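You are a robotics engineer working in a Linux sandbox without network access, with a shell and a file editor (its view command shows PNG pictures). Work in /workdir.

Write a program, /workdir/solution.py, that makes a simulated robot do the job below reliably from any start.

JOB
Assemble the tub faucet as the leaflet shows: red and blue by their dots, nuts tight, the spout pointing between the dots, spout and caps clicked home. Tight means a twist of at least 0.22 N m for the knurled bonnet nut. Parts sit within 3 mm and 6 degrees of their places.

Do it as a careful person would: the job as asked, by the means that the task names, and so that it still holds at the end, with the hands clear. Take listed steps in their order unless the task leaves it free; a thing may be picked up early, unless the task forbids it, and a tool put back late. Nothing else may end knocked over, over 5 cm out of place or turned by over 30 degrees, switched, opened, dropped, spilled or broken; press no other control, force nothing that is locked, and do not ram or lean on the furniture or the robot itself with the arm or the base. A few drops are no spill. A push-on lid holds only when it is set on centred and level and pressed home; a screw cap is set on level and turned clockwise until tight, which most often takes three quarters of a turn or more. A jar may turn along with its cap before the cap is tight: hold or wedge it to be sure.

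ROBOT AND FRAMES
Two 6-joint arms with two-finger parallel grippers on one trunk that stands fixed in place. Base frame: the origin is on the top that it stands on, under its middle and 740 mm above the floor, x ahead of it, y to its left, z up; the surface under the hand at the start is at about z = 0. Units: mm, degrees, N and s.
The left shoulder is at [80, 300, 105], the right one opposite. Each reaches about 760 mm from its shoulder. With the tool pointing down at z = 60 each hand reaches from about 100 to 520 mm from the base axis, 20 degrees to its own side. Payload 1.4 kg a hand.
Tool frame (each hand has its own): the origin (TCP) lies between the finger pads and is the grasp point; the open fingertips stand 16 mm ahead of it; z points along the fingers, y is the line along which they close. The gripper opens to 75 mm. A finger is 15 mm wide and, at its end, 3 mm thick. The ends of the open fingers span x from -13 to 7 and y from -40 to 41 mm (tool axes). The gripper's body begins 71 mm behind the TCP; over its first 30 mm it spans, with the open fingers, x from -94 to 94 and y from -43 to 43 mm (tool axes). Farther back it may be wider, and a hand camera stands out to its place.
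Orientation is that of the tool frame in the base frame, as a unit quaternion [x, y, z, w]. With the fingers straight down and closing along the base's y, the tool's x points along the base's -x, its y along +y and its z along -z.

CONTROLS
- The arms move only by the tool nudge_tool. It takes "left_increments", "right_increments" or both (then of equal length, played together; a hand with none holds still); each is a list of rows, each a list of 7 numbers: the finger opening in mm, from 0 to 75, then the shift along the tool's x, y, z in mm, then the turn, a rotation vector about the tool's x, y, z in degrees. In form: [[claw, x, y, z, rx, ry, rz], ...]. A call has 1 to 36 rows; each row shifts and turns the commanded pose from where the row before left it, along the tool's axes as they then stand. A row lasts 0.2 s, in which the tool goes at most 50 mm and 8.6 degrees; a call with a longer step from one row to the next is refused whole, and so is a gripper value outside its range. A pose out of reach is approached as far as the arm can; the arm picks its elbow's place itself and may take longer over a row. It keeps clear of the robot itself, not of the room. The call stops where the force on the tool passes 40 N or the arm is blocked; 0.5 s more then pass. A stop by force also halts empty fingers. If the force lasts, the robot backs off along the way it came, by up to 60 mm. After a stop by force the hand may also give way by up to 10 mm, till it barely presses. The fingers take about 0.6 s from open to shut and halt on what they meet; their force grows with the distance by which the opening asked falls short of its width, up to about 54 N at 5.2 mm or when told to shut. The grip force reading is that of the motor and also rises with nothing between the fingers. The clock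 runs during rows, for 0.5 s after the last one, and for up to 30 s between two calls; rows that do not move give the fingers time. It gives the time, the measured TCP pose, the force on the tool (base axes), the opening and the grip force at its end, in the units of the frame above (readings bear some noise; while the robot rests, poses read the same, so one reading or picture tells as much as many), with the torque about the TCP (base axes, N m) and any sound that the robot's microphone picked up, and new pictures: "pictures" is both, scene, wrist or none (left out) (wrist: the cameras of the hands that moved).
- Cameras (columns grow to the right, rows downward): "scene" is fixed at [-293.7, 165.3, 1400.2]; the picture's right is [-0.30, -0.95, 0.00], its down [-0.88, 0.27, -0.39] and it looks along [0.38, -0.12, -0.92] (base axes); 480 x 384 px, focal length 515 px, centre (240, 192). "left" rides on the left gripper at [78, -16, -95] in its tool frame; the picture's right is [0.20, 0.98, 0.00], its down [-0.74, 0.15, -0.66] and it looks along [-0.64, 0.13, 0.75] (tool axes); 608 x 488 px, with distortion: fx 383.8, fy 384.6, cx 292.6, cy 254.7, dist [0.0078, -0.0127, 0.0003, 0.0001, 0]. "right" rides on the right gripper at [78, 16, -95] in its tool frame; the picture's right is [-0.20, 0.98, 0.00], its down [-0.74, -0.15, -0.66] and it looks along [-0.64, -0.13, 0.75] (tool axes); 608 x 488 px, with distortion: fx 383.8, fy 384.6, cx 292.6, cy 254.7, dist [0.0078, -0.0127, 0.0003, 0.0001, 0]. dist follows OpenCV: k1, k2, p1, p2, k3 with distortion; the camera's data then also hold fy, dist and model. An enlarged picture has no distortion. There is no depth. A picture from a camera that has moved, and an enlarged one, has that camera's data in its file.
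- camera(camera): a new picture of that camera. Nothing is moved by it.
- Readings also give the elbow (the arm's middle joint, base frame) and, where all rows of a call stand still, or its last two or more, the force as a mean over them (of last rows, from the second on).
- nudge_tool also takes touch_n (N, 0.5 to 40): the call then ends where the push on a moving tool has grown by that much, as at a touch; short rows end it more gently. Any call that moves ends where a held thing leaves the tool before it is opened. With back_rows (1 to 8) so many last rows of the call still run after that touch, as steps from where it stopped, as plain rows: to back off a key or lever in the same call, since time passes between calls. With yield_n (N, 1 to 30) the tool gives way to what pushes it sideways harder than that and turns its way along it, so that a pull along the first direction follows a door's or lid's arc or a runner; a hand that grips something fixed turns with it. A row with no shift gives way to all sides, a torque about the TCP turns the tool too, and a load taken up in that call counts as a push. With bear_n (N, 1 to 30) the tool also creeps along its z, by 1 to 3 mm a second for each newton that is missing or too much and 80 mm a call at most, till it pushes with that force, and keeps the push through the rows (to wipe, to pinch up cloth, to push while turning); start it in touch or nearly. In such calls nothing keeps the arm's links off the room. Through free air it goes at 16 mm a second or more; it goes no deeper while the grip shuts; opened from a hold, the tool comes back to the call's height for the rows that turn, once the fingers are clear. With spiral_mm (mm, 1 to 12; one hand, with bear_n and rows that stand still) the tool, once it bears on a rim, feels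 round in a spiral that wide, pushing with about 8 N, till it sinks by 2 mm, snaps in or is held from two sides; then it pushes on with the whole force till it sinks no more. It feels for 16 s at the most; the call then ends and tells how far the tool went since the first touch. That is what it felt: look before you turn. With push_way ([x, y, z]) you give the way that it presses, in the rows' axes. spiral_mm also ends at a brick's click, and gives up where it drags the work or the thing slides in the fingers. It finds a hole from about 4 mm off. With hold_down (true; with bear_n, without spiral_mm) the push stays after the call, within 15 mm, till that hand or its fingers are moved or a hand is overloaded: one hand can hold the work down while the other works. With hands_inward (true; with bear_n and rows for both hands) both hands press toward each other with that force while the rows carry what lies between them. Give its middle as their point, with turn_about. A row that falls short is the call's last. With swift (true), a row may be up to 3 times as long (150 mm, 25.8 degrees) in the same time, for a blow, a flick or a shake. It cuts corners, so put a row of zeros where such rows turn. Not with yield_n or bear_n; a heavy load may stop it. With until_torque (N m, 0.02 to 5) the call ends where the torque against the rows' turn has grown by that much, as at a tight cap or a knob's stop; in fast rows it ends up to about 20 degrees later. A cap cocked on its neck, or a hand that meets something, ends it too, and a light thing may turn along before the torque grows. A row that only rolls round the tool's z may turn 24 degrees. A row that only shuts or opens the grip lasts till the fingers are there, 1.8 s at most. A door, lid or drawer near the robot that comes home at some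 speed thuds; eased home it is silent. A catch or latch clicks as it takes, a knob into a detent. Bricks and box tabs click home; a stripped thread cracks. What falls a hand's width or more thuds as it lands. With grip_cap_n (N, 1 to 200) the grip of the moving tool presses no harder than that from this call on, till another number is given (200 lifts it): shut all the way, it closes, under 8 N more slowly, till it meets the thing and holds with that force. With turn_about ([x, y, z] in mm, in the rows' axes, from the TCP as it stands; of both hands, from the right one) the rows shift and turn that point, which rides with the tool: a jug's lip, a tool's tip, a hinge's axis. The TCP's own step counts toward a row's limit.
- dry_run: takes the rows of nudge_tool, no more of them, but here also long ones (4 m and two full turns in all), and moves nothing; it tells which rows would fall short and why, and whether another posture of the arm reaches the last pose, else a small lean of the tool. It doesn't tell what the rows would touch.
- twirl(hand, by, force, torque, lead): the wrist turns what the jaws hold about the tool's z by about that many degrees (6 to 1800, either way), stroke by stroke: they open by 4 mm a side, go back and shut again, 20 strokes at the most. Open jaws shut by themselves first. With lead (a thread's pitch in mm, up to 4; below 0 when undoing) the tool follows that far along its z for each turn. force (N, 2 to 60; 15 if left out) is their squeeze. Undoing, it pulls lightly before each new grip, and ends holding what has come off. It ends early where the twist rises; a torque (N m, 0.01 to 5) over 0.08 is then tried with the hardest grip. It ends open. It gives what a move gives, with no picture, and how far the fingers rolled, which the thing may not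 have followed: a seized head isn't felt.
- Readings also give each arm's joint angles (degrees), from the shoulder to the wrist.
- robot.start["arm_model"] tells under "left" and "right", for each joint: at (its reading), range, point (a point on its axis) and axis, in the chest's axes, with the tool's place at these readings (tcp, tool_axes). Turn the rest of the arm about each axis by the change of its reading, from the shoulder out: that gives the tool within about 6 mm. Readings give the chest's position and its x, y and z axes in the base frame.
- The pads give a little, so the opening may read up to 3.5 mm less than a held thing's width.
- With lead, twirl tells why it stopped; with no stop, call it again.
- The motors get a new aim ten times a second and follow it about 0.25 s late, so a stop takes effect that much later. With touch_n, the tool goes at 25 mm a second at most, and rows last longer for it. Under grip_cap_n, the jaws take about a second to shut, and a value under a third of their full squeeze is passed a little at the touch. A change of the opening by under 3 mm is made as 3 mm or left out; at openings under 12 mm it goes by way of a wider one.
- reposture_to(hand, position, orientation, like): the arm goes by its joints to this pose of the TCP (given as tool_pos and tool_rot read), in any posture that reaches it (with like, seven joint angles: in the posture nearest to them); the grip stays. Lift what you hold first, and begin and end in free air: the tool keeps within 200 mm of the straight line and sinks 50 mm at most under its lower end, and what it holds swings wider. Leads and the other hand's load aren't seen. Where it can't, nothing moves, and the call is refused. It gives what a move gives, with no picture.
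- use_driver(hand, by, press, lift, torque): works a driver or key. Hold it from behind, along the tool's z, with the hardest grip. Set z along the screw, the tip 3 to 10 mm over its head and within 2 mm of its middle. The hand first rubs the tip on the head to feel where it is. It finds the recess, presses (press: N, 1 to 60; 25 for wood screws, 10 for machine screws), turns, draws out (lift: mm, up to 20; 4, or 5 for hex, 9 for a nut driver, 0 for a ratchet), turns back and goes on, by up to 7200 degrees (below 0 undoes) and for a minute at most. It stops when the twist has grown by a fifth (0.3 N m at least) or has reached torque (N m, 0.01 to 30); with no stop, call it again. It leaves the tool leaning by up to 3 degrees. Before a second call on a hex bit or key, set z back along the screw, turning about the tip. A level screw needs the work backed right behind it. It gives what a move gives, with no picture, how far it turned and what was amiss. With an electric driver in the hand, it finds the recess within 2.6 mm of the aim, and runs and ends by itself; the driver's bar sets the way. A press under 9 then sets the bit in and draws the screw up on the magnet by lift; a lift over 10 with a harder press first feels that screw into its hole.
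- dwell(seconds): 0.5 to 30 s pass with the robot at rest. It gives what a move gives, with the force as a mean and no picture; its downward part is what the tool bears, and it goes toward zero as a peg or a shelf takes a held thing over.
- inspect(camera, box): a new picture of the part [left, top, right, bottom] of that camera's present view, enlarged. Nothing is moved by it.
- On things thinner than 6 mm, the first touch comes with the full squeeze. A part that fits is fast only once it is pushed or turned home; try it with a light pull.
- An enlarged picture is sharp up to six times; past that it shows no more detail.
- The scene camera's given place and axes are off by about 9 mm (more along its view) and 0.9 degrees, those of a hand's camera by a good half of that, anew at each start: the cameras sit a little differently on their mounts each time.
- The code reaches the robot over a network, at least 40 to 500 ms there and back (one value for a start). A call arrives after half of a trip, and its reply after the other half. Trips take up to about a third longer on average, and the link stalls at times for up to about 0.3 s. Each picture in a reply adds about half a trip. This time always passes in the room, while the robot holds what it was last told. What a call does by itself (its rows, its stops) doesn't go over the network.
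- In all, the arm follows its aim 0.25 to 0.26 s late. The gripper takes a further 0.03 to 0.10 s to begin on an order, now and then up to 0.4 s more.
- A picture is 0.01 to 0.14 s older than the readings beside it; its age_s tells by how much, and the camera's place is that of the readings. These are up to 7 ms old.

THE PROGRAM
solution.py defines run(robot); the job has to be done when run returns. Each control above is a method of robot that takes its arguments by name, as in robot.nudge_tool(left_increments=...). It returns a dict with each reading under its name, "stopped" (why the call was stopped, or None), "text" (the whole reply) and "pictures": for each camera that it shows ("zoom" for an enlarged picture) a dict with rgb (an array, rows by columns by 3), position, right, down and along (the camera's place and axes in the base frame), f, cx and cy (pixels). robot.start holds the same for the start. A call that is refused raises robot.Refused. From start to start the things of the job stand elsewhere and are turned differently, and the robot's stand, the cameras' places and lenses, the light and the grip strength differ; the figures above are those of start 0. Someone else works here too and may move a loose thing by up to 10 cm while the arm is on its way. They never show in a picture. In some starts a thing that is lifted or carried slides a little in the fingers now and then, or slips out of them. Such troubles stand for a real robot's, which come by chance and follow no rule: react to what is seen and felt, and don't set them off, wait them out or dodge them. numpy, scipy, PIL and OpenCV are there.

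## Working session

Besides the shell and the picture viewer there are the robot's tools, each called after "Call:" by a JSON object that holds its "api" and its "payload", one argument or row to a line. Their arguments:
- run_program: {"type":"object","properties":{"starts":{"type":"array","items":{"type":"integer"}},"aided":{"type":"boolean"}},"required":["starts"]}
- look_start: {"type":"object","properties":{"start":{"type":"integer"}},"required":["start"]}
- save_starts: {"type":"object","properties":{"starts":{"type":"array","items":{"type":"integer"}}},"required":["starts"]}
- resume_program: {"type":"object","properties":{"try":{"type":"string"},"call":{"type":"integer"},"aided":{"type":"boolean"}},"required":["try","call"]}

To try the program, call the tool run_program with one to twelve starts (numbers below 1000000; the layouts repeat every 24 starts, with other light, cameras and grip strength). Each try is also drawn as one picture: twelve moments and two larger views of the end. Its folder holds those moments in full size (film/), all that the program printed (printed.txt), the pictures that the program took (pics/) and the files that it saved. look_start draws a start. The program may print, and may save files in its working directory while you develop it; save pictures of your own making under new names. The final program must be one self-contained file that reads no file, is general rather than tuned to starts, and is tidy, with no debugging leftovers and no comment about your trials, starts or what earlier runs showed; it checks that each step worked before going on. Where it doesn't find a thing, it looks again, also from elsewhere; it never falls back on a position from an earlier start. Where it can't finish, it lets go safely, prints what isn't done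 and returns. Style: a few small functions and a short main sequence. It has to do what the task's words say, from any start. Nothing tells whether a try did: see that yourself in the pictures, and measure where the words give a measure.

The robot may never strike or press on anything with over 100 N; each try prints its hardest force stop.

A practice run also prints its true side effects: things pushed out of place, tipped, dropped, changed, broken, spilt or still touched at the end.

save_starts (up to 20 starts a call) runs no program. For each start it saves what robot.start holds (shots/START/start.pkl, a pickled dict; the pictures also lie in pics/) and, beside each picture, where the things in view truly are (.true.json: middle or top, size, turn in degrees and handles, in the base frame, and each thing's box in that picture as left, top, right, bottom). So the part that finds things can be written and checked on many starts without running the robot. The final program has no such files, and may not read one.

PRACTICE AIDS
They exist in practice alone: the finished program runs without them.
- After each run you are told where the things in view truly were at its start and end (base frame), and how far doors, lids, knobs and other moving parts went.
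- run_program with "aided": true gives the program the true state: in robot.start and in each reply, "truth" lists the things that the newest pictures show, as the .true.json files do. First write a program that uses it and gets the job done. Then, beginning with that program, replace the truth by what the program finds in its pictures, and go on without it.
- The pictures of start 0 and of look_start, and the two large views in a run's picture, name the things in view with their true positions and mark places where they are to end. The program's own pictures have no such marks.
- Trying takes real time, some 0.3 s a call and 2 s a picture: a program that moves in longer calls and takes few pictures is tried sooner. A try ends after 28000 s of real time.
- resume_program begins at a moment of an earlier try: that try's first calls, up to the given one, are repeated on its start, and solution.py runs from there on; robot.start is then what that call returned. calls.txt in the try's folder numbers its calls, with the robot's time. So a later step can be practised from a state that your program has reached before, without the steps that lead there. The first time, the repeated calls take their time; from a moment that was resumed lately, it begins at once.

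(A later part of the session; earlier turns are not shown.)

```bash
cd /workdir && cat src/25_shapes.py src/40_room.py src/45_plan.py
```

```text
# ---------------------------------------------------------------- shapes, and fitting them to pictures

DECK, RIM, POST_TOP, BOARD = 46.0, 66.0, 86.0, 20.0  # heights: plate, valve body, post, spout holder
VALVE, DOTS = 115.0, -42.0  # how far the valves lie to each side of the plate's middle, and their dots behind it
POST, PIN = (0.0, 12.0), (0.0, -69.7)  # on the plate, on the spout
SEAT = (0.0, 57.5, BOARD)  # the spout's place on its holder


def mesh(grid, crease=30.0):
    """The edges of a surface made of stacked loops, without the first and the last loop.

    A row holds an edge's middle, its span, the normals on both sides, and whether it is convex and sharp."""
    after = np.roll(grid, -1, 1)
    normals = unit(np.cross(after[1:] - grid[:-1], grid[1:] - after[:-1]))
    centres = (grid[1:] + grid[:-1] + after[1:] + after[:-1]) / 4
    loops = (grid[1:-1], after[1:-1], normals[:-1], normals[1:], centres[1:])
    seams = (grid[1:-2], grid[2:-1], np.roll(normals, 1, 1)[1:-1], normals[1:-1], centres[1:-1])
    a, b, first, second, beyond = [np.concatenate(pair).reshape(-1, 3) for pair in zip(loops, seams)]
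    convex = (first * (beyond - a)).sum(1) < 1e-6
    sharp = (first * second).sum(1) < np.cos(np.radians(crease))
    return np.c_[(a + b) / 2, b - a, first, second, convex, sharp]


def lathe(profile, at=(0, 0), sides=32, crease=30.0):
    """A turned body from its (radius, height) profile."""
    profile = np.array(profile, float)
    rows = [np.linspace(a, b, int(abs(b[1] - a[1]) / 3) + 2)[1:] for a, b in zip(profile[1:-2], profile[2:-1])]
    radius, height = np.vstack([profile[:2], *rows, profile[-1]]).T[..., None]
    angle = np.linspace(0, 2 * np.pi, sides, endpoint=False)
    return mesh(np.stack([at[0] + radius * np.cos(angle), at[1] + radius * np.sin(angle), height + 0 * angle], -1), crease)


def slab(length, width, top):
    """The far edges of a board's top."""
    corners = np.array([[1, 1], [-1, 1], [-1, -1], [1, -1], [1, 1]]) * [length / 2, width / 2]
    loop = np.vstack([np.linspace(a, b, 20, endpoint=False) for a, b in zip(corners, corners[1:])])
    return mesh(np.array([np.insert(loop * size, 2, z, 1) for size, z in ((1, top - 5), (1, top), (0.5, top))]), 100.0)


def arch():
    bend, around = np.meshgrid(np.radians(np.linspace(2, 152, 40)), np.linspace(0, 2 * np.pi, 32, endpoint=False), indexing="ij")
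    boxy = (np.cos(around) ** 4 + np.sin(around) ** 4) ** -0.25
    radius = 69.2 + (9.6 - 1.55 * bend) * boxy * np.sin(around)
    across = (18.0 + 0.9 * bend) * boxy * np.cos(around)
    return mesh(np.stack([across, radius * np.cos(bend) - 68.7, radius * np.sin(bend) + 34.3], -1), 100.0)


def valve(at):
    return lathe([(9, DECK), (15.6, DECK), (15.6, RIM - 1), (14.6, RIM), (12.5, RIM), (11.5, RIM - 1), (11.5, DECK)], at, 24)


def post(at):
    return lathe([(5, DECK), (10, DECK), (10, POST_TOP - 2.5), (7.5, POST_TOP), (1, POST_TOP)], at)


def ring(radius, at, z):
    return lathe([(radius, z - 1), (radius, z), (1, z)], at, 20)


SHAPES = {
    "cartridge": lathe([(1, 0), (11, 0), (11, 25), (4, 25), (4, 79.5), (2.8, 81), (1, 81)], sides=24),
    "nut": lathe([(9, 0), (19.7, 0), (19.7, 21), (18.6, 22), (5.2, 22), (5.2, 15)]),
    "cover": lathe([(9, 0), (26, 0), (26, 2), (24.5, 6), (24.5, 36), (21.9, 39.7), (5, 41), (5, 35)], crease=28.0),
    "knob": lathe([(9, 0), (13.5, 0), (20, 6), (22.5, 15), (22.5, 22), (19, 30), (10.2, 36), (5, 36)], crease=100.0),
    "cap": lathe([(1, 0), (9, 0), (9, 11), (7, 13), (4, 13.8), (1, 14)], sides=24, crease=40.0),
    "flange": lathe([(12, 0), (27, 0), (27, 7.6), (23, 11), (10.9, 11), (10.9, 5)], crease=45.0),
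    "button": lathe([(1, 0), (8.5, 0), (8.5, 14), (6.5, 16), (4, 16.8), (1, 17)], sides=24, crease=40.0),
    "spout": np.vstack([lathe([(9, 0), (20, 0), (20, 35), (18, 37), (9, 37)]), arch(),
                        lathe([(7.5, 108), (7.5, 110), (7.5, 112), (3, 112), (3, 120), (2, 121), (1, 121)], PIN, 48)]),
    "holder": np.vstack([slab(190, 175, BOARD)] + [ring(12, (x, 7.5), BOARD) for x in (-70, 70)]),
    "plate": np.vstack([slab(360, 110, DECK), post(POST)]
                       + [part for x in (-VALVE, VALVE) for part in (valve((x, 0)), ring(7.5, (x, DOTS), DECK))]),
}
SHAPES["holder"] = np.vstack([SHAPES["holder"], SHAPES["spout"] + np.r_[SEAT, np.zeros(11)]])
TONES = np.array([[0.4, 0.5, 0.1], [2.0, -2.0, 0.0], [-0.7, -0.7, 1.4]], np.float32) / 6  # brightness and two hues


def outline(shape, pose, view):
    """The edges that a view shows of a shape: their middles, their pixels, normals there, and weights."""
    toward = apply(inv(pose), view.eye) - shape[:, :3]
    first, second = (toward * shape[:, 6:9]).sum(1) > 0, (toward * shape[:, 9:12]).sum(1) > 0
    shown = shape[((first != second) & (shape[:, 12] > 0)) | (first & second & (shape[:, 13] > 0))]
    pixels, ends = [view.project(apply(pose, shown[:, :3] + k * shown[:, 3:6])) for k in (0, 0.1)]
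    keep = view.shows(pixels) & (norm(ends - pixels, axis=1) > 0.03)
    along = (ends - pixels)[keep]
    return shown[keep, :3], pixels[keep], unit(along[:, ::-1] * [1, -1]), np.minimum(norm(along, axis=1) * 2.5, 1.0)


def edges_near(view, pixels, normals, reach):
    """How far along each normal the likeliest edge lies (pixels), and how clear it is (0 to 1)."""
    steps = np.arange(-int(reach) - 3, int(reach) + 4)
    line = pixels[:, None] + normals[:, None] * steps[:, None]
    sideways = (normals[:, ::-1] * [1, -1])[:, None]
    colours = sum(view.sample(line + side * sideways) for side in (-1, 0, 1)) / 3
    tones = np.sqrt(colours + 10) @ TONES.T
    slope = norm(tones[:, 2:] - tones[:, :-2], axis=2)
    before, here, after = slope[:, :-2], slope[:, 1:-1], slope[:, 2:]
    clear = (here >= before) * (here > after) * here ** 2 / (here ** 2 + 0.15 ** 2)
    best = np.arange(len(pixels)), (clear * here ** 0.25 * np.exp(-(steps[2:-2] / reach) ** 2)).argmax(1)
    between = (after - before)[best] / np.maximum(2 * (2 * here - before - after)[best], 1e-4)
    return steps[2:-2][best[1]] + np.clip(between, -0.5, 0.5), clear[best]


def fit(shape, pose, views, freedom, reaches=(6.0, 4.0, 2.5, 1.5, 1.0, 1.0), frame=None):
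    """Shifts and turns a shape onto the edges in the views; returns its pose and how well each view agrees.

    freedom tells by how much (mm, degrees) it may be off along and about the axes of frame; reaches are in mm."""
    frame = pose if frame is None else frame
    tie, free = inv(frame) @ pose, np.flatnonzero(freedom)
    stiff = np.diag(np.array(freedom, float)[free] ** -2.0)
    step, agreement = np.zeros(6), np.zeros((len(views), 2))
    for reach in reaches:
        pose = frame @ twist(step) @ tie
        nudged = np.array([frame @ twist(step + 0.1 * np.eye(6)[k]) @ tie for k in free])
        normal, pull = stiff.copy(), -stiff @ step[free]
        for k, view in enumerate(views):
            points, pixels, normals, weights = outline(shape, pose, view)
            if len(points) < 6:
                agreement[k] = 0
                continue
            span = max(1.5, reach * view.lens[0, 0] / norm(apply(pose, points.mean(0)) - view.eye))
            offsets, clear = edges_near(view, pixels, normals, span)
            slopes = ((view.project(apply(nudged, points)) - pixels) * normals).sum(-1) / 0.1
            agreeing = weights * clear / (1 + (1.5 * offsets / span) ** 2) ** 2
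            agreement[k] = agreeing.sum(), weights.sum()
            trust = agreeing * min(1.0, 60 / weights.sum()) / (0.5 * span) ** 2
            normal += slopes * trust @ slopes.T
            pull += slopes * trust @ offsets
        step[free] += np.linalg.solve(normal, pull)
    return frame @ twist(step) @ tie, agreement


def rating(agreement):
    return agreement[:, 0].sum() / (agreement[:, 1].sum() + 5)
# ---------------------------------------------------------------- the room that the arms move in


def block(pose, size, radius=0.0):
    """A box that stands on a pose, with its sides padded by a radius."""
    return inv(pose @ shift((0, 0, size[2] / 2))), np.array(size) / 2, radius


def drum(pose, radius, height):
    return block(pose, (0, 0, height), radius)


def on_arch(bend):
    return shift((0, -68.7, 34.3)) @ spin(0, bend) @ shift((0, 69.2, 0))


def spout_solids(pose):
    ribbon = [block(pose @ on_arch(bend) @ shift((0, 0, -16)), (38, 19 - bend / 19, 32)) for bend in range(15, 150, 24)]
    return ribbon + [drum(pose, 20, 37), drum(pose @ shift((*PIN, 105)), 3, 16)]


def solids(thing):
    pose = thing.pose
    if thing.kind == "plate":
        valves = [drum(pose @ shift((x, 0, 0)), 15.6, RIM) for x in (-VALVE, VALVE)]
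        return valves + [block(pose, BOARDS["plate"]), drum(pose @ shift((*POST, 0)), 10, POST_TOP)]
    if thing.kind == "holder":
        return [block(pose, BOARDS["holder"]), block(pose @ shift((0, -70, 0)), (56, 34, 87)), drum(pose @ shift(SEAT), 10, 28)]
    if thing.kind == "spout":
        return spout_solids(pose)
    if thing.kind == "cartridge":
        return [drum(pose, 11, 25), drum(pose, 4, 81)]
    return [drum(pose, thing.radius, thing.height)]


FOOTINGS = [drum(np.eye(4), 50, 60), drum(shift((15, 0, 0)) @ spin(1, -18), 25, 900)] + [
    part for base in BASE.values() for part in (drum(shift(base), 42, 140), block(shift(base), (74, 204, 10)))]
# Rods round the trunk and the arms' feet, each given by its two ends and its radius.
GUARDED = [(np.zeros(3), 22 * UP, 56), (np.array([49, 0, 0]), np.array([-133, 0, 400]), 17)] + [
    rod for base in BASE.values() for rod in ((base + (7, -81, 40), base + (7, 81, 40), 34), (base, base + 139 * UP, 44))]
# Balls round the arm: the link that carries each, its place there and its radius.
LIMBS = ((2, (0, 0, -130), 42), (2, (0, 0, 0), 50), (3, (0, 0, -190), 45), (3, (0, 0, -125), 42), (3, (0, 0, -60), 42),
         (3, (0, 0, 0), 48), (4, (0, 0, 0), 40), (4, (-60, 0, 0), 40))
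HOUSING = np.array([(-44, 0, -95, 32), (-44, 0, -130, 32), (0, 0, -120, 16), (40, -8, -120, 16), (82, -16, -105, 26)], float)


def hand_balls(hand, opening):
    """Points on the fingers and balls round the gripper and its camera, as rows of a place and a radius."""
    points = [(x, y, -64, 4) for x in np.linspace(-90, 3, 5) for y in np.linspace(-40, 40, 5)]
    for z, rear in ((16, -3), (8, -8), (-2, -14), (-14, -25), (-28, -40), (-40, -66), (-52, -94)):
        across = np.linspace(rear, 7, int((7 - rear) / 22) + 2)
        points += [(x, side * (opening / 2 + y), z, 0) for x in across for side in (-1, 1) for y in (0, 9.5 - 0.41 * z)]
    return np.vstack([points, HOUSING * [1, np.sign(BASE[hand][1]), 1, 1]])


def distance(solid, points):
    frame, half, radius = solid
    x, y, z = np.moveaxis(abs(apply(frame, points)) - half, -1, 0)
    flat = np.hypot(np.maximum(x, 0), np.maximum(y, 0)) + np.minimum(np.maximum(x, y), 0) - radius
    return np.hypot(np.maximum(flat, 0), np.maximum(z, 0)) + np.minimum(np.maximum(flat, z), 0)


def arm_balls(arm, q, balls):
    """Where the balls of the hand, then those of the arm, are in these postures; their radii; the upper arm."""
    frames = [arm.footing @ frame for frame in chain(arm.hand, q + arm.offsets + FLEX * gravity_torque(arm.hand, q))]
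    limbs = [apply(frames[link], [place]) for link, place, _ in LIMBS]
    radii = np.r_[balls[:, 3], [radius for _, _, radius in LIMBS]]
    return np.concatenate([apply(frames[6], balls[:, :3])] + limbs, -2), radii, drum(frames[2] @ shift((0, 0, -264)), 28, 264)


def clearance(arm, q, balls, blocks, most=30.0, floor=0.0):
    """How far the arm keeps off the table, the blocks and itself in each of these postures."""
    points, radii, upper_arm = arm_balls(arm, q, balls)
    gaps = np.minimum(points[..., 2] - floor, most + radii)
    gaps[:, :len(balls)] = np.minimum(gaps[:, :len(balls)], distance(upper_arm, points[:, :len(balls)]))
    low, high = points.min(0) - radii[:, None] - most, points.max(0) + radii[:, None] + most
    for solid in blocks:
        near = distance(solid, (low + high) / 2) < norm(high - low, axis=1) / 2
        if near.any():
            gaps[:, near] = np.minimum(gaps[:, near], distance(solid, points[:, near]))
    return (gaps - radii).min(1)


def elbow_room(arm, q, opening):
    """How far the hand keeps off the places round the robot itself where it refuses to go."""
    frames, side = chain(arm.hand, q), np.sign(BASE[arm.hand][1])
    half = np.array([(-2, opening / 2 + 14, 5, 11), (-75, 45, -62, 25), (-12, 38, -57, 32)])
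    balls = np.vstack([half, half * [1, -1, 1, 1], (84, -18 * side, -108, 21)])
    points, gaps = apply(frames[6], balls[:, :3]), []
    shoulder, elbow = frames[1][:, None, :3, 3], frames[2][:, None, :3, 3]
    for a, b, radius in GUARDED + [(shoulder, shoulder + UP, 48), (shoulder, elbow, 35)]:
        share = np.clip(((points - a) * (b - a)).sum(-1) / ((b - a) ** 2).sum(-1), 0, 1)
        gaps.append(norm(points - a - share[..., None] * (b - a), axis=-1) - radius - balls[:, 3])
    return np.min(gaps, (0, 2))


def arm_blocks(arm):
    points, radii, _ = arm_balls(arm, arm.q, np.array([(-35, 0, -30, 55), (-44, 0, -85, 70), (70, 0, -108, 45)], float))
    return [drum(shift(point - radius * UP), radius + 10, 2 * radius) for point, radius in zip(points, radii)]


def stopovers(arm, ends):
    """Postures that may serve on a way between two others: above and behind both ends, and at random between them."""
    poses = arm.pose_at(ends)
    nodes = [arm.joints_for(lifted) for rise in (30, 60, 100) for lifted in
             (shift(rise * UP) @ poses, poses @ shift(-rise * UP), shift(rise * UP) @ poses @ spin(1, -rise / 4))]
    nodes += [ends + np.array(way) * rise for rise in (8, 18, 32) for way in ((0, -1, 0, 0, 0, 0), (0, -1, 0.7, 0, 0, 0))]
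    dice = np.random.default_rng(int(abs(ends).sum() * 1000))
    between = ends[0] + dice.uniform(-0.2, 1.2, (150, 1)) * (ends[1] - ends[0]) + [0, -16, -3, -4, 0, 0]
    nodes = np.vstack(nodes + [between + dice.normal(size=(150, 6)) * [14, 12, 14, 14, 10, 25]])
    return nodes[(slack(nodes) > 0) & (nodes[:, 2] < max(130, *ends[:, 2]))]


def shortest(nodes, passable):
    """The shortest chain of passable legs from the first node to the second, or None."""
    lengths, checked = norm((nodes[:, None] - nodes) * [1, 1, 1, 0.5, 0.4, 0.2], axis=2) + 12, set()
    for _ in range(300):
        far, before = dijkstra(lengths, indices=0, return_predecessors=True)
        if np.isinf(far[1]):
            return None
        legs = [(before[1], 1)]
        while legs[0][0]:
            legs.insert(0, (before[legs[0][0]], legs[0][0]))
        for leg in legs:
            if leg not in checked and not passable(*nodes[list(leg)]):
                lengths[leg] = lengths[leg[::-1]] = 0
                break
            checked.add(leg)
        else:
            return [nodes[end] for _, end in legs]


def route(arm, goal, balls, blocks):
    """Postures by way of which the arm gets to a goal; it keeps the further off things the further it is from both ends."""
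    ends = np.array([arm.q, goal])
    room, places = clearance(arm, ends, balls, blocks) - 2.5, forward(arm.hand, ends)[:, :3, 3]
    own = min(elbow_room(arm, ends, arm.opening).min() - 3, 12)

    def free(q):
        away = norm(forward(arm.hand, q)[:, None, :3, 3] - places, axis=2)
        gaps = clearance(arm, q, balls, blocks, floor=np.clip(2 * growth * (away.min(1, keepdims=True) - 70), 0, 60))
        wanted = np.minimum((room + growth * np.maximum(away - grace, 0)).min(1), margin)
        return (gaps > wanted) & (elbow_room(arm, q, arm.opening) > own)

    def passable(start, end):
        return free(np.linspace(start, end, 3 * arm.count(start, end) + 4)).all()

    for margin, growth, grace in ((24, 0.25, 0), (20, 0.25, 55), (10, 0.1, 90)):
        if passable(*ends):
            return [goal]
        nodes = stopovers(arm, ends)
        way = shortest(np.vstack([ends, nodes[free(nodes)][:60]]), passable)
        if way:
            return way
    raise Trouble(f"the {arm.hand} arm finds no free way")
# ---------------------------------------------------------------- choosing arm and grip

# For each loose part: its width in the fingers, the height at which it is held, and how far that lies from their tips.
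HOLDS = {"cartridge": (8, 44, 6), "nut": (39, 13, 8), "cover": (50, 22, 8), "knob": (44, 19, 11), "cap": (17, 7.5, 4),
         "flange": (53, 6, 4), "button": (16, 8, 5), "spout": (38, 0, 11)}
LEANS = np.array([0, 8, 16, 24, 32, 42, 52, 60, 68, 76, 88, -10, -20, -32, -45, -58, -74, -88.0])
HEADINGS = spin(2, np.arange(0, 360, 12.0))
SPOTS = np.array(list(itertools.product(range(130, 520, 20), range(-440, 441, 20), [0.0])))


def gap_for(thing):
    return min(75.0, HOLDS[thing.kind][0] + 24.0)


def rise_over(thing):
    """How far the hand rises with a part that it has taken."""
    return {"cartridge": 60.0, "spout": 38.0}.get(thing.kind, 50.0)


def is_lying(thing):
    return thing.kind == "cartridge" and thing.pose is not None and thing.pose[2, 2] < 0.5


def grips(thing):
    """The ways to hold a part as tool poses in its frame, and their costs; within a row only the heading differs."""
    width, height, tips = HOLDS[thing.kind]
    costs = (LEANS / 20) ** 2
    if thing.kind == "spout":
        places = np.array([shift(on_arch(bend)[:3, 3]) @ spin(2, side) for bend in (12, 25, 40, 55, 70, 90, 110, 130) for side in (90, 270)])
        poses = (places[:, None] @ spin(1, 180 - LEANS) @ shift((0, 0, tips - 16))).reshape(-1, 4, 4)
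        balls = hand_balls("left", width + 8)
        gaps = [distance(solid, apply(poses, balls[:, :3])) - balls[:, 3] for solid in spout_solids(np.eye(4))]
        free = np.min(gaps, (0, 2)) > 2.5
        return poses[free, None], np.tile(costs, len(places))[free]
    leaning = spin(1, 180 - LEANS) @ shift((-2, 0, tips - 16))
    if thing.kind == "cartridge":
        rows = [(z, k) for z in (35, height, 58, 73) for k in range(len(LEANS)) if z in (height, 58) or abs(LEANS[k]) > 40]
        return np.array([HEADINGS @ shift(z * UP) @ leaning[k] for z, k in rows]), np.array([costs[k] + abs(z - height) / 10 for z, k in rows])
    lowest = 2 + tips * np.cos(np.radians(LEANS)) + 5 * np.sin(np.radians(abs(LEANS)))
    return HEADINGS @ (shift(np.maximum(height, lowest)[:, None] * UP) @ leaning)[:, None], costs * (1 + 3 * (lowest > height + 1.5))


def leverage(thing, poses):
    """What it costs to push a part home with these grips; the spout tips if it is pushed far from its post."""
    ahead = -apply(poses, [(0, 0, 5)])[..., 0, 1] * (thing.kind == "spout")
    return np.where(ahead < 55, (ahead / 14) ** 2, np.inf)


def slant_for(thing, pose):
    """Round parts on the table are approached along the tool, all else from straight above."""
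    return float(thing.kind != "spout" and pose[2, 3] < 30)


def backed_off(poses, rise, slant):
    """Tool poses that are raised, and with a slant also drawn back from where the tool points."""
    return shift(rise * (UP - slant * poses[..., :3, 2] * [1, 1, 0])) @ poses


def effort(arm, poses, rise, opening, blocks, slant=0.0, leeway=0.0):
    """What it costs the arm to come down to each pose from this far above; infinite where it can't."""
    q = arm.joints_for(np.array([backed_off(poses.reshape(-1, 4, 4), up, slant) for up in (0, 8, (8 + rise) / 2, rise)]))
    room, costs = slack(q).min(0), np.full(q.shape[1], np.inf)
    can = room > 0.5
    for barred in arm.barred:
        can &= abs((q - barred) * [1, 1, 1, 1, 1, 0.4]).max(-1).min(0) > 4
    if can.any():
        gaps = clearance(arm, q[:, can].reshape(-1, 6), hand_balls(arm.hand, opening), blocks, 14.0).reshape(4, -1)
        gap, own = np.minimum(gaps[0] + 8, gaps[1:].min(0)), elbow_room(arm, q[:, can].reshape(-1, 6), opening).reshape(4, -1).min(0)
        strain = np.maximum(45 - q[0, can, 2], 0) / 8 + np.maximum(q[0, can, 2] - 130, 0) / 4 + (q[0, can, 5] / 110) ** 2
        squeeze = np.maximum(10 - gap, 0) ** 2 / 3 + np.maximum(8 - room[can], 0) ** 2 / 8 + np.maximum(22 - own, 0) ** 2 / 16
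        costs[can] = np.where((gaps[0] + leeway > 0.3) & (gap + leeway > 1.5) & (own > -8), strain + squeeze, np.inf)
    return costs.reshape(poses.shape[:-2])


def rests(bench, thing, goal):
    """Where a part can be set down and taken anew: bare places for a round one, its post at any heading for the spout."""
    blocks = bench.blocks(thing)
    if thing.kind == "spout":
        poses, arch = goal @ HEADINGS, thing.shape[thing.shape[:, 2] > 45, :3][::20]
        return poses[np.min([distance(solid, apply(poses, arch)) for solid in blocks], (0, 2)) > 12]
    gap = np.min([distance(solid, SPOTS + z * UP) for solid in bench.blocks() for z in (5, 60)], 0)
    inland = ndimage.binary_erosion(bench.table, iterations=20)[tuple(((SPOTS[:, :2] - TABLE[0, 0]) // CELL).astype(int).T)]
    reaches = np.array([norm(SPOTS - base, axis=1) for base in BASE.values()])
    chosen = []
    for far, count in ((reaches.max(0) - 420, 6), (abs(reaches[0] - 290), 8), (abs(reaches[1] - 290), 10)):
        for k in np.argsort(np.maximum(far, 0) + 3 * np.maximum(85 - gap, 0)):
            if gap[k] > 45 and inland[k] and len(chosen) < count and all(norm(SPOTS[k] - spot) > 50 for spot in chosen):
                chosen.append(SPOTS[k])
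    on_side = [lying(thing, spot, heading) for spot in chosen[6:] for heading in range(0, 360, 45)] if is_lying(thing) else []
    return np.reshape([shift(spot) for spot in chosen] + on_side, (-1, 4, 4))


def choices(bench, thing, goal, rise):
    """The ways to bring a part to a goal, cheapest first: their cost, the arm, its grip, and a rest on the way or None."""
    (poses, costs), others = grips(thing), bench.blocks(thing)

    def efforts(pose, lift, blocks):
        return np.array([effort(arm, pose @ poses, lift, gap_for(thing), blocks, slant_for(thing, pose)) for arm in bench.arms])

    taking = efforts(thing.pose, rise_over(thing), bench.blocks()) + costs[:, None]
    last = efforts(goal, rise, others).min(2) + leverage(thing, poses[:, 0])
    after, via = last, np.full(last.shape, None)
    if (taking.min(2) + last).min() > 12:
        for rest in rests(bench, thing, goal):
            there = efforts(rest, rise_over(thing), others).min(2)
            relayed = there + (there + costs + last).min() + 7
            for cell in zip(*np.nonzero(relayed < after)):
                via[cell] = rest
            after = np.minimum(after, relayed)
    total = taking + after[..., None]
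    cells = zip(*np.unravel_index(np.argsort(total, None)[:np.isfinite(total).sum()], total.shape))
    return [(total[hand, row, k], bench.arms[hand], poses[row, k], via[hand, row]) for hand, row, k in cells]
```

```bash
cd /workdir && cat src/50_moves.py src/60_hands.py src/65_search.py
```

```text
# ---------------------------------------------------------------- moving soft joints with friction

FRICTION = np.array([0.52, 0.47, 0.42, 1.0, 1.2, 0.92])  # degrees by which a moving joint trails its aim
LOADED = np.array([0.0, 0.135, 0.13, 0.55, 0.3, 0.0])  # and more for each N m that it bears
SAG = np.array([0.0, 0.022, 0.045, -0.08, 0.0, 0.0])  # degrees by which it hangs below its aim for each N m
STIFFNESS = np.radians([80, 80, 80, 10, 10, 10])  # N m for each degree
SPOUT_WEIGHT = 2.8
SUBSETS = np.array(list(itertools.product((0, 1), repeat=6)))


def drag(arm, q, way):
    """By how much the aim must lead the joints if they are to move this way."""
    load, carried = gravity_torque(arm.hand, q), 0.0
    if arm.held and arm.held.kind == "spout":
        carried = gravity_torque(arm.hand, q, [(6, SPOUT_WEIGHT, apply(arm.held.hold, (0, -48, 65)))])
    return way * (FRICTION + LOADED * abs(load + carried)) - SAG * load - carried / STIFFNESS


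def follow(arm, path, **options):
    steps = np.diff(np.vstack([arm.q, path]), axis=0)
    way = np.clip(steps / 0.02, -1, 1) * (abs(path - arm.q).max(0) > 0.1)
    aims = path + drag(arm, path, way)
    play({arm: arm.through(aims) + [aims[-1]]}, **options)


def ease(arm, aim, rows=3):
    rows = max(rows, arm.count(arm.aim, aim))
    play({arm: list(np.linspace(arm.aim, aim, rows + 1)[1:]) + [aim]})


def glide(arm, pose, pace=6.0):
    """Moves the TCP along a straight line, by about so many millimetres in a row and slower at the end."""
    start = arm.tcp()
    step = step_between(start, pose)
    shares = np.linspace(0, 1, int(max(norm(step[:3]), 3 * norm(step[3:])) / pace) + 4)[1:]
    path = arm.joints_for(np.array([start @ twist(step * share) for share in 1 - (1 - shares) ** 1.4]))
    if slack(path).min() < -22:
        raise Trouble(f"a place is out of the {arm.hand} arm's reach")
    follow(arm, path)


def creep(arm, pose, point, height=1.0):
    """Takes one small step that brings a point of the tool to where this pose puts it; False if none would help.

    Each joint that moves adds an error of its own, so the fewest and finest joints that will do are chosen."""
    now = arm.tcp()
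    weights = np.array([2.0, 2.0, 1 / height, 60, 60, 30])
    miss = np.r_[apply(pose, point) - apply(now, point), Rotation.from_matrix(pose[:3, :3] @ now[:3, :3].T).as_rotvec()] * weights
    slopes = np.radians(jacobian(arm.hand, arm.q, apply(now, point))) * weights[:, None]
    steps = np.linalg.pinv(slopes * SUBSETS[:, None], 1e-6) @ miss * SUBSETS
    rest = arm.q + drag(arm, arm.q, 0)
    lead, wanted = arm.aim - rest, arm.q + drag(arm, arm.q, np.sign(steps)) - rest
    ready = lead * np.sign(steps) > 0.7 * abs(wanted)
    errors = SUBSETS * (np.where(ready, 0.11, 0.17) + 0.1 * abs(steps)) * norm(slopes, axis=0)
    best = (norm(miss - steps @ slopes.T, axis=1) ** 2 + norm(errors, axis=1) ** 2 + 0.3 * SUBSETS.sum(1)).argmin()
    if best:
        ease(arm, np.where(SUBSETS[best], rest + steps[best] + np.where(ready[best], lead, 0.88 * wanted[best]), arm.aim))
    return best > 0


def trim(arm, pose, point, height=1.0, steps=6):
    for _ in range(steps):
        if not creep(arm, pose, point, height):
            break


def bear(arm, pose, point, push):
    """Aims beyond a pose, so that the tool gives this push (N) at a point once it is there."""
    q = arm.joints_for(pose)
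    torque = push / 1000 @ jacobian(arm.hand, q, apply(pose, point))[:3]
    ease(arm, q + torque / STIFFNESS + drag(arm, q, np.clip((q - arm.q) / 0.2, -1, 1)), 6)


def relax(arm):
    ease(arm, arm.q + drag(arm, arm.q, 0))


def grip(arm, opening, **options):
    arm.opening = opening
    play({arm: [arm.aim] * 3}, **options)


def travel(arm, goal, blocks):
    """Takes the hand and its load through free air to a posture."""
    if slack(goal) < -2:
        raise Trouble(f"a place is out of the {arm.hand} arm's reach")
    balls = hand_balls(arm.hand, max(arm.opening, arm.width))
    if arm.held:
        points = apply(arm.held.hold, arm.held.shape[::len(arm.held.shape) // 60, :3])
        balls = np.vstack([balls, np.insert(points, 3, 0.0, 1)])
    path = [arm.q]
    for end in route(arm, goal, balls, blocks + arm_blocks(arm.other)):
        shares = np.linspace(0, np.pi, int(1.7 * arm.count(path[-1], end)) + 4)[1:, None]
        path += list(path[-1] + (end - path[-1]) * (1 - np.cos(shares)) / 2)
    follow(arm, np.array(path[1:]))
    if abs(arm.q - goal).max() > 2.0:
        arm.resync(goal)
# ---------------------------------------------------------------- the bench, and looking at it

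PARKED = np.array([-32.0, -32, 92, 75, 0, 0])
OUTLOOKS = np.array([spin(2, side) @ spin(1, 180 - slope) @ spin(2, roll) @ shift(-far * UP) @ spin(0, -10)
                     for side in range(0, 360, 20) for slope in (12, 25, 38, 52) for roll in range(0, 360, 30)
                     for far in (230, 290, 370, 470)])


class Bench:
    """What is known of the table, and the two arms that work on it."""

    def __init__(self, robot):
        self.robot, self.arms = robot, [Arm(robot, hand) for hand in BASE]
        self.arms[0].other, self.arms[1].other = self.arms[::-1]
        self.calibration = Calibration(self.arms)
        self.things = [Thing(kind, colour) for kind in ("cartridge", "nut", "cover", "knob", "cap") for colour in ("red", "blue")]
        self.things += [Thing(kind) for kind in ("flange", "spout", "button", "holder", "plate")]
        self.parts, (self.spout, _, self.holder, self.plate) = self.things[:-2], self.things[-4:]
        self.fixed, self.table, self.valves, self.eyes, self.doubt = list(FOOTINGS), None, {}, [np.zeros(3)], False

    def loose(self):
        return [thing for thing in self.parts if thing.kind in KINDS and not thing.mounted]

    def blocks(self, *without):
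        return self.fixed + [solid for thing in self.things if thing not in without and thing.pose is not None
                             for solid in solids(thing)]

    def bare(self, *without):
        """The cells of the table on which nothing is known to stand."""
        cells, feet = np.insert(TABLE, 2, 8.0, -1), [drum(shift(place), 95, 20) for place in (*BASE.values(), (0, 0, 0))]
        return self.table & (np.min([distance(solid, cells) for solid in self.blocks(*without) + feet], 0) > 0)


def park(bench, arm):
    posture = PARKED * MIRROR[arm.hand]
    if abs(arm.q - posture).max() > 4:
        travel(arm, posture, bench.blocks())


def go(bench, arm, pose):
    park(bench, arm.other)
    travel(arm, arm.joints_for(pose), bench.blocks())


def look(arm):
    view = arm.view(arm.robot.camera(camera=arm.hand)["pictures"][arm.hand])
    view.hues = hues(view)
    return view


def looks_from(bench, arm, poses):
    """Pictures from those of these tool poses that the arm gets to."""
    views = []
    for pose in poses:
        try:
            go(bench, arm, pose)
            views.append(look(arm))
        except Trouble as trouble:
            print("a look is left out:", trouble)
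    return views


def look_at(bench, place, count, far=230.0):
    """Pictures of a place from about this far, and from sides from which it has not been seen yet."""
    eyes, blocks = shift(place) @ OUTLOOKS, bench.blocks()
    lines = np.linspace(place, eyes[:, :3, 3], 9)[2:]
    costs = abs(norm(eyes[:, :3, 3] - place, axis=1) - far) / 50 + 4 * (1 + eyes[:, 2, 2])
    costs[np.min([distance(solid, lines) for solid in bench.fixed], (0, 1)) < 10] = np.inf
    options = []
    for arm in bench.arms:
        poses = eyes @ inv(arm.mount)
        high = np.flatnonzero((apply(poses, [(0, 0, 16), (-94, 0, -55)])[..., 2].min(1) > 125) & np.isfinite(costs))
        totals = costs[high] + effort(arm, shift(-15 * UP) @ poses[high], 15, arm.opening, blocks)
        options.append((-totals.min(initial=np.inf), arm, high, totals))
    (_, arm, high, totals), chosen = best(options), []
    while len(chosen) < count and np.isfinite(totals).any():
        apart = norm(eyes[high, None, :3, 3] - np.array(bench.eyes), axis=2).min(1)
        chosen.append(high[(totals + 6 * np.exp(-apart / 80)).argmin()])
        bench.eyes.append(eyes[chosen[-1], :3, 3])
    return looks_from(bench, arm, eyes[chosen] @ inv(arm.mount))


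def study_plate(bench, arm, count=5):
    """Pictures of the plate from postures like those of the work, which differ as much as they can."""
    places = shift(apply(bench.plate.pose, [(x, 0, z) for x in (-VALVE, 0, VALVE) for z in (115, 150)]))
    poses = (places[:, None, None] @ HEADINGS[::2, None] @ spin(1, [190, 175, 160, 140])).reshape(-1, 4, 4)
    poses = poses[effort(arm, poses, 10, arm.opening, bench.blocks()) < 2.5]
    postures, chosen = arm.joints_for(poses) * [1, 1, 1, 1, 1, 0.4], [0]
    while len(poses) and len(chosen) <= count:
        chosen.append(norm(postures[:, None] - postures[chosen], axis=2).min(1).argmax())
    return looks_from(bench, arm, poses[sorted(set(chosen[1:]), key=lambda k: postures[k, 5])])
# ---------------------------------------------------------------- looking for things


def assign(bench, things, views, within=True):
    """Gives each of these round parts its own place, so that they fit the views best on the whole."""
    shares = {level: hue_shares(views, level) for level in {thing.level for thing in things}}
    allowed, places, seen, options = bench.bare(*things) & within, [], {}, {}
    for row, thing in enumerate(things):
        if (thing.kind, thing.hues) not in seen:
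            seen[thing.kind, thing.hues] = sightings(thing, shares[thing.level], views, allowed)
        for rated, pose in seen[thing.kind, thing.hues]:
            column = next((k for k, place in enumerate(places) if norm(place - middle(pose)) < 28), len(places))
            places[column:column + 1] = [middle(pose)]
            options[row, column] = best([(rated, pose), options.get((row, column), (0.0, None))])
    worth = np.full((len(things), len(places) + len(things)), 0.08)
    for cell, (rated, _) in options.items():
        worth[cell] = max(rated, 0.08)
    for thing, cell in zip(things, zip(*linear_sum_assignment(np.sqrt(worth), maximize=True))):
        thing.rated, thing.pose = options[cell] if worth[cell] > 0.08 else (0.0, None)


def find_spout(bench, views, within=True):
    holder, spout = bench.holder, bench.spout
    holder.rated, holder.pose = find_board(holder, views, bench.bare(holder, spout, *bench.loose()) & within)
    seat = holder.pose @ shift(SEAT)
    near = nearest_views(views, apply(seat, (0, -60, 80)), 5)
    spout.rated, spout.pose = best([settle(spout, seat @ spin(2, turn), near, (3, 2, 1.5, 1)) for turn in (0, -4, 4)])


def find_all(bench, views):
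    bench.plate.rated, bench.plate.pose = find_board(bench.plate, views, bench.bare(*bench.things))
    redness = dot_redness(bench.plate.pose, views)
    bench.valves = dict(zip(("red", "blue") if redness[0] > redness[1] else ("blue", "red"), (-VALVE, VALVE)))
    find_spout(bench, views)
    assign(bench, bench.loose(), views)


def take_stock(bench, views, spots):
    for arm in bench.arms:
        arm.tint = table_tint([view for view in views if view.arm is arm])
    for view in views:
        view.hues = hues(view)
    bench.table = table_top(views)
    if (spots[:, 2] > DECK + 15).sum() > 25:
        foot, width = leaflet_pose(spots)
        bench.fixed.append(block(foot @ shift((0, LEAFLET[1] / 2, 0)), (width,) + LEAFLET[1:]))
    find_all(bench, views)


def look_closer(bench):
    """Close pictures of the holder, the plate and all doubtful parts; till then the spout may be anywhere on its holder."""
    bench.fixed.append(drum(bench.holder.pose, 105, 140))
    views = look_at(bench, bench.holder.pose[:3, 3] + 95 * UP, 3, 290)
    for arm in bench.arms:
        views += study_plate(bench, arm)
    doubtful = [middle(thing.pose) for thing in bench.loose() if 0 < thing.rated < 0.25]
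    for place in sorted(doubtful, key=lambda place: place[1]):
        if sum(norm(view.eye - place) < 330 for view in nearest_views(views, place)) < 2:
            views += look_at(bench, place, 2)
    bench.fixed.pop()
    return views


def find_things(bench):
    views = survey(bench.arms)
    take_stock(bench, views, bench.calibration.begin(views))
    for view in look_closer(bench):
        bench.calibration.add(view)
    bench.calibration.solve((0.4, 0.2, 0.12, 0.08))
    find_all(bench, bench.calibration.views)
    if any(thing.pose is None for thing in bench.loose()):
        assign(bench, bench.loose(), bench.calibration.views + sweep(bench))


def find_plate_again(bench):
    """Looks whether the plate has been moved, with all that is on it."""
    plate, on_it = bench.plate, [thing for thing in bench.parts if thing.mounted and thing.pose is not None]
    views = look_at(bench, apply(plate.pose, (0, 0, DECK)), 3, 370)
    kept = settle(plate, plate.pose, views)
    rated, pose = best([kept, find_board(plate, views, bench.bare(plate, *on_it) & around(middle(plate.pose), 320))])
    pose = pose @ spin(2, 180 * (pose[:3, 0] @ plate.pose[:3, 0] < 0))
    if rated > 0.25 and norm(step_between(plate.pose, pose)) > 3:
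        for thing in on_it + [plate]:
            thing.pose = pose @ inv(plate.pose) @ thing.pose
    bench.doubt = False


def sweep(bench):
    """Close pictures of the whole table."""
    places = [(x, y, 0) for y in (-500, -250, 0, 250, 500) for x in (130, 380, 630)]
    return [view for place in places if (bench.bare() & around(np.array(place), 60)).any()
            for view in look_at(bench, np.array(place), 2, 300)]


def search(bench, thing):
    """Looks for a part that is not where it was: first near there, then all over the table."""
    views = []
    for reach in (130, 260) if thing.last is not None else ():
        views += look_at(bench, thing.last, 3, 180 + reach)
        if thing is bench.spout:
            find_spout(bench, views, around(thing.last, reach + 150))
        else:
            assign(bench, [thing], views, around(thing.last, reach))
        if thing.rated > 0.15:
            return
    if thing is not bench.spout:
        assign(bench, bench.loose(), views + sweep(bench))
    if thing.pose is None:
        raise Trouble(f"the {thing.name} is not to be found")
```

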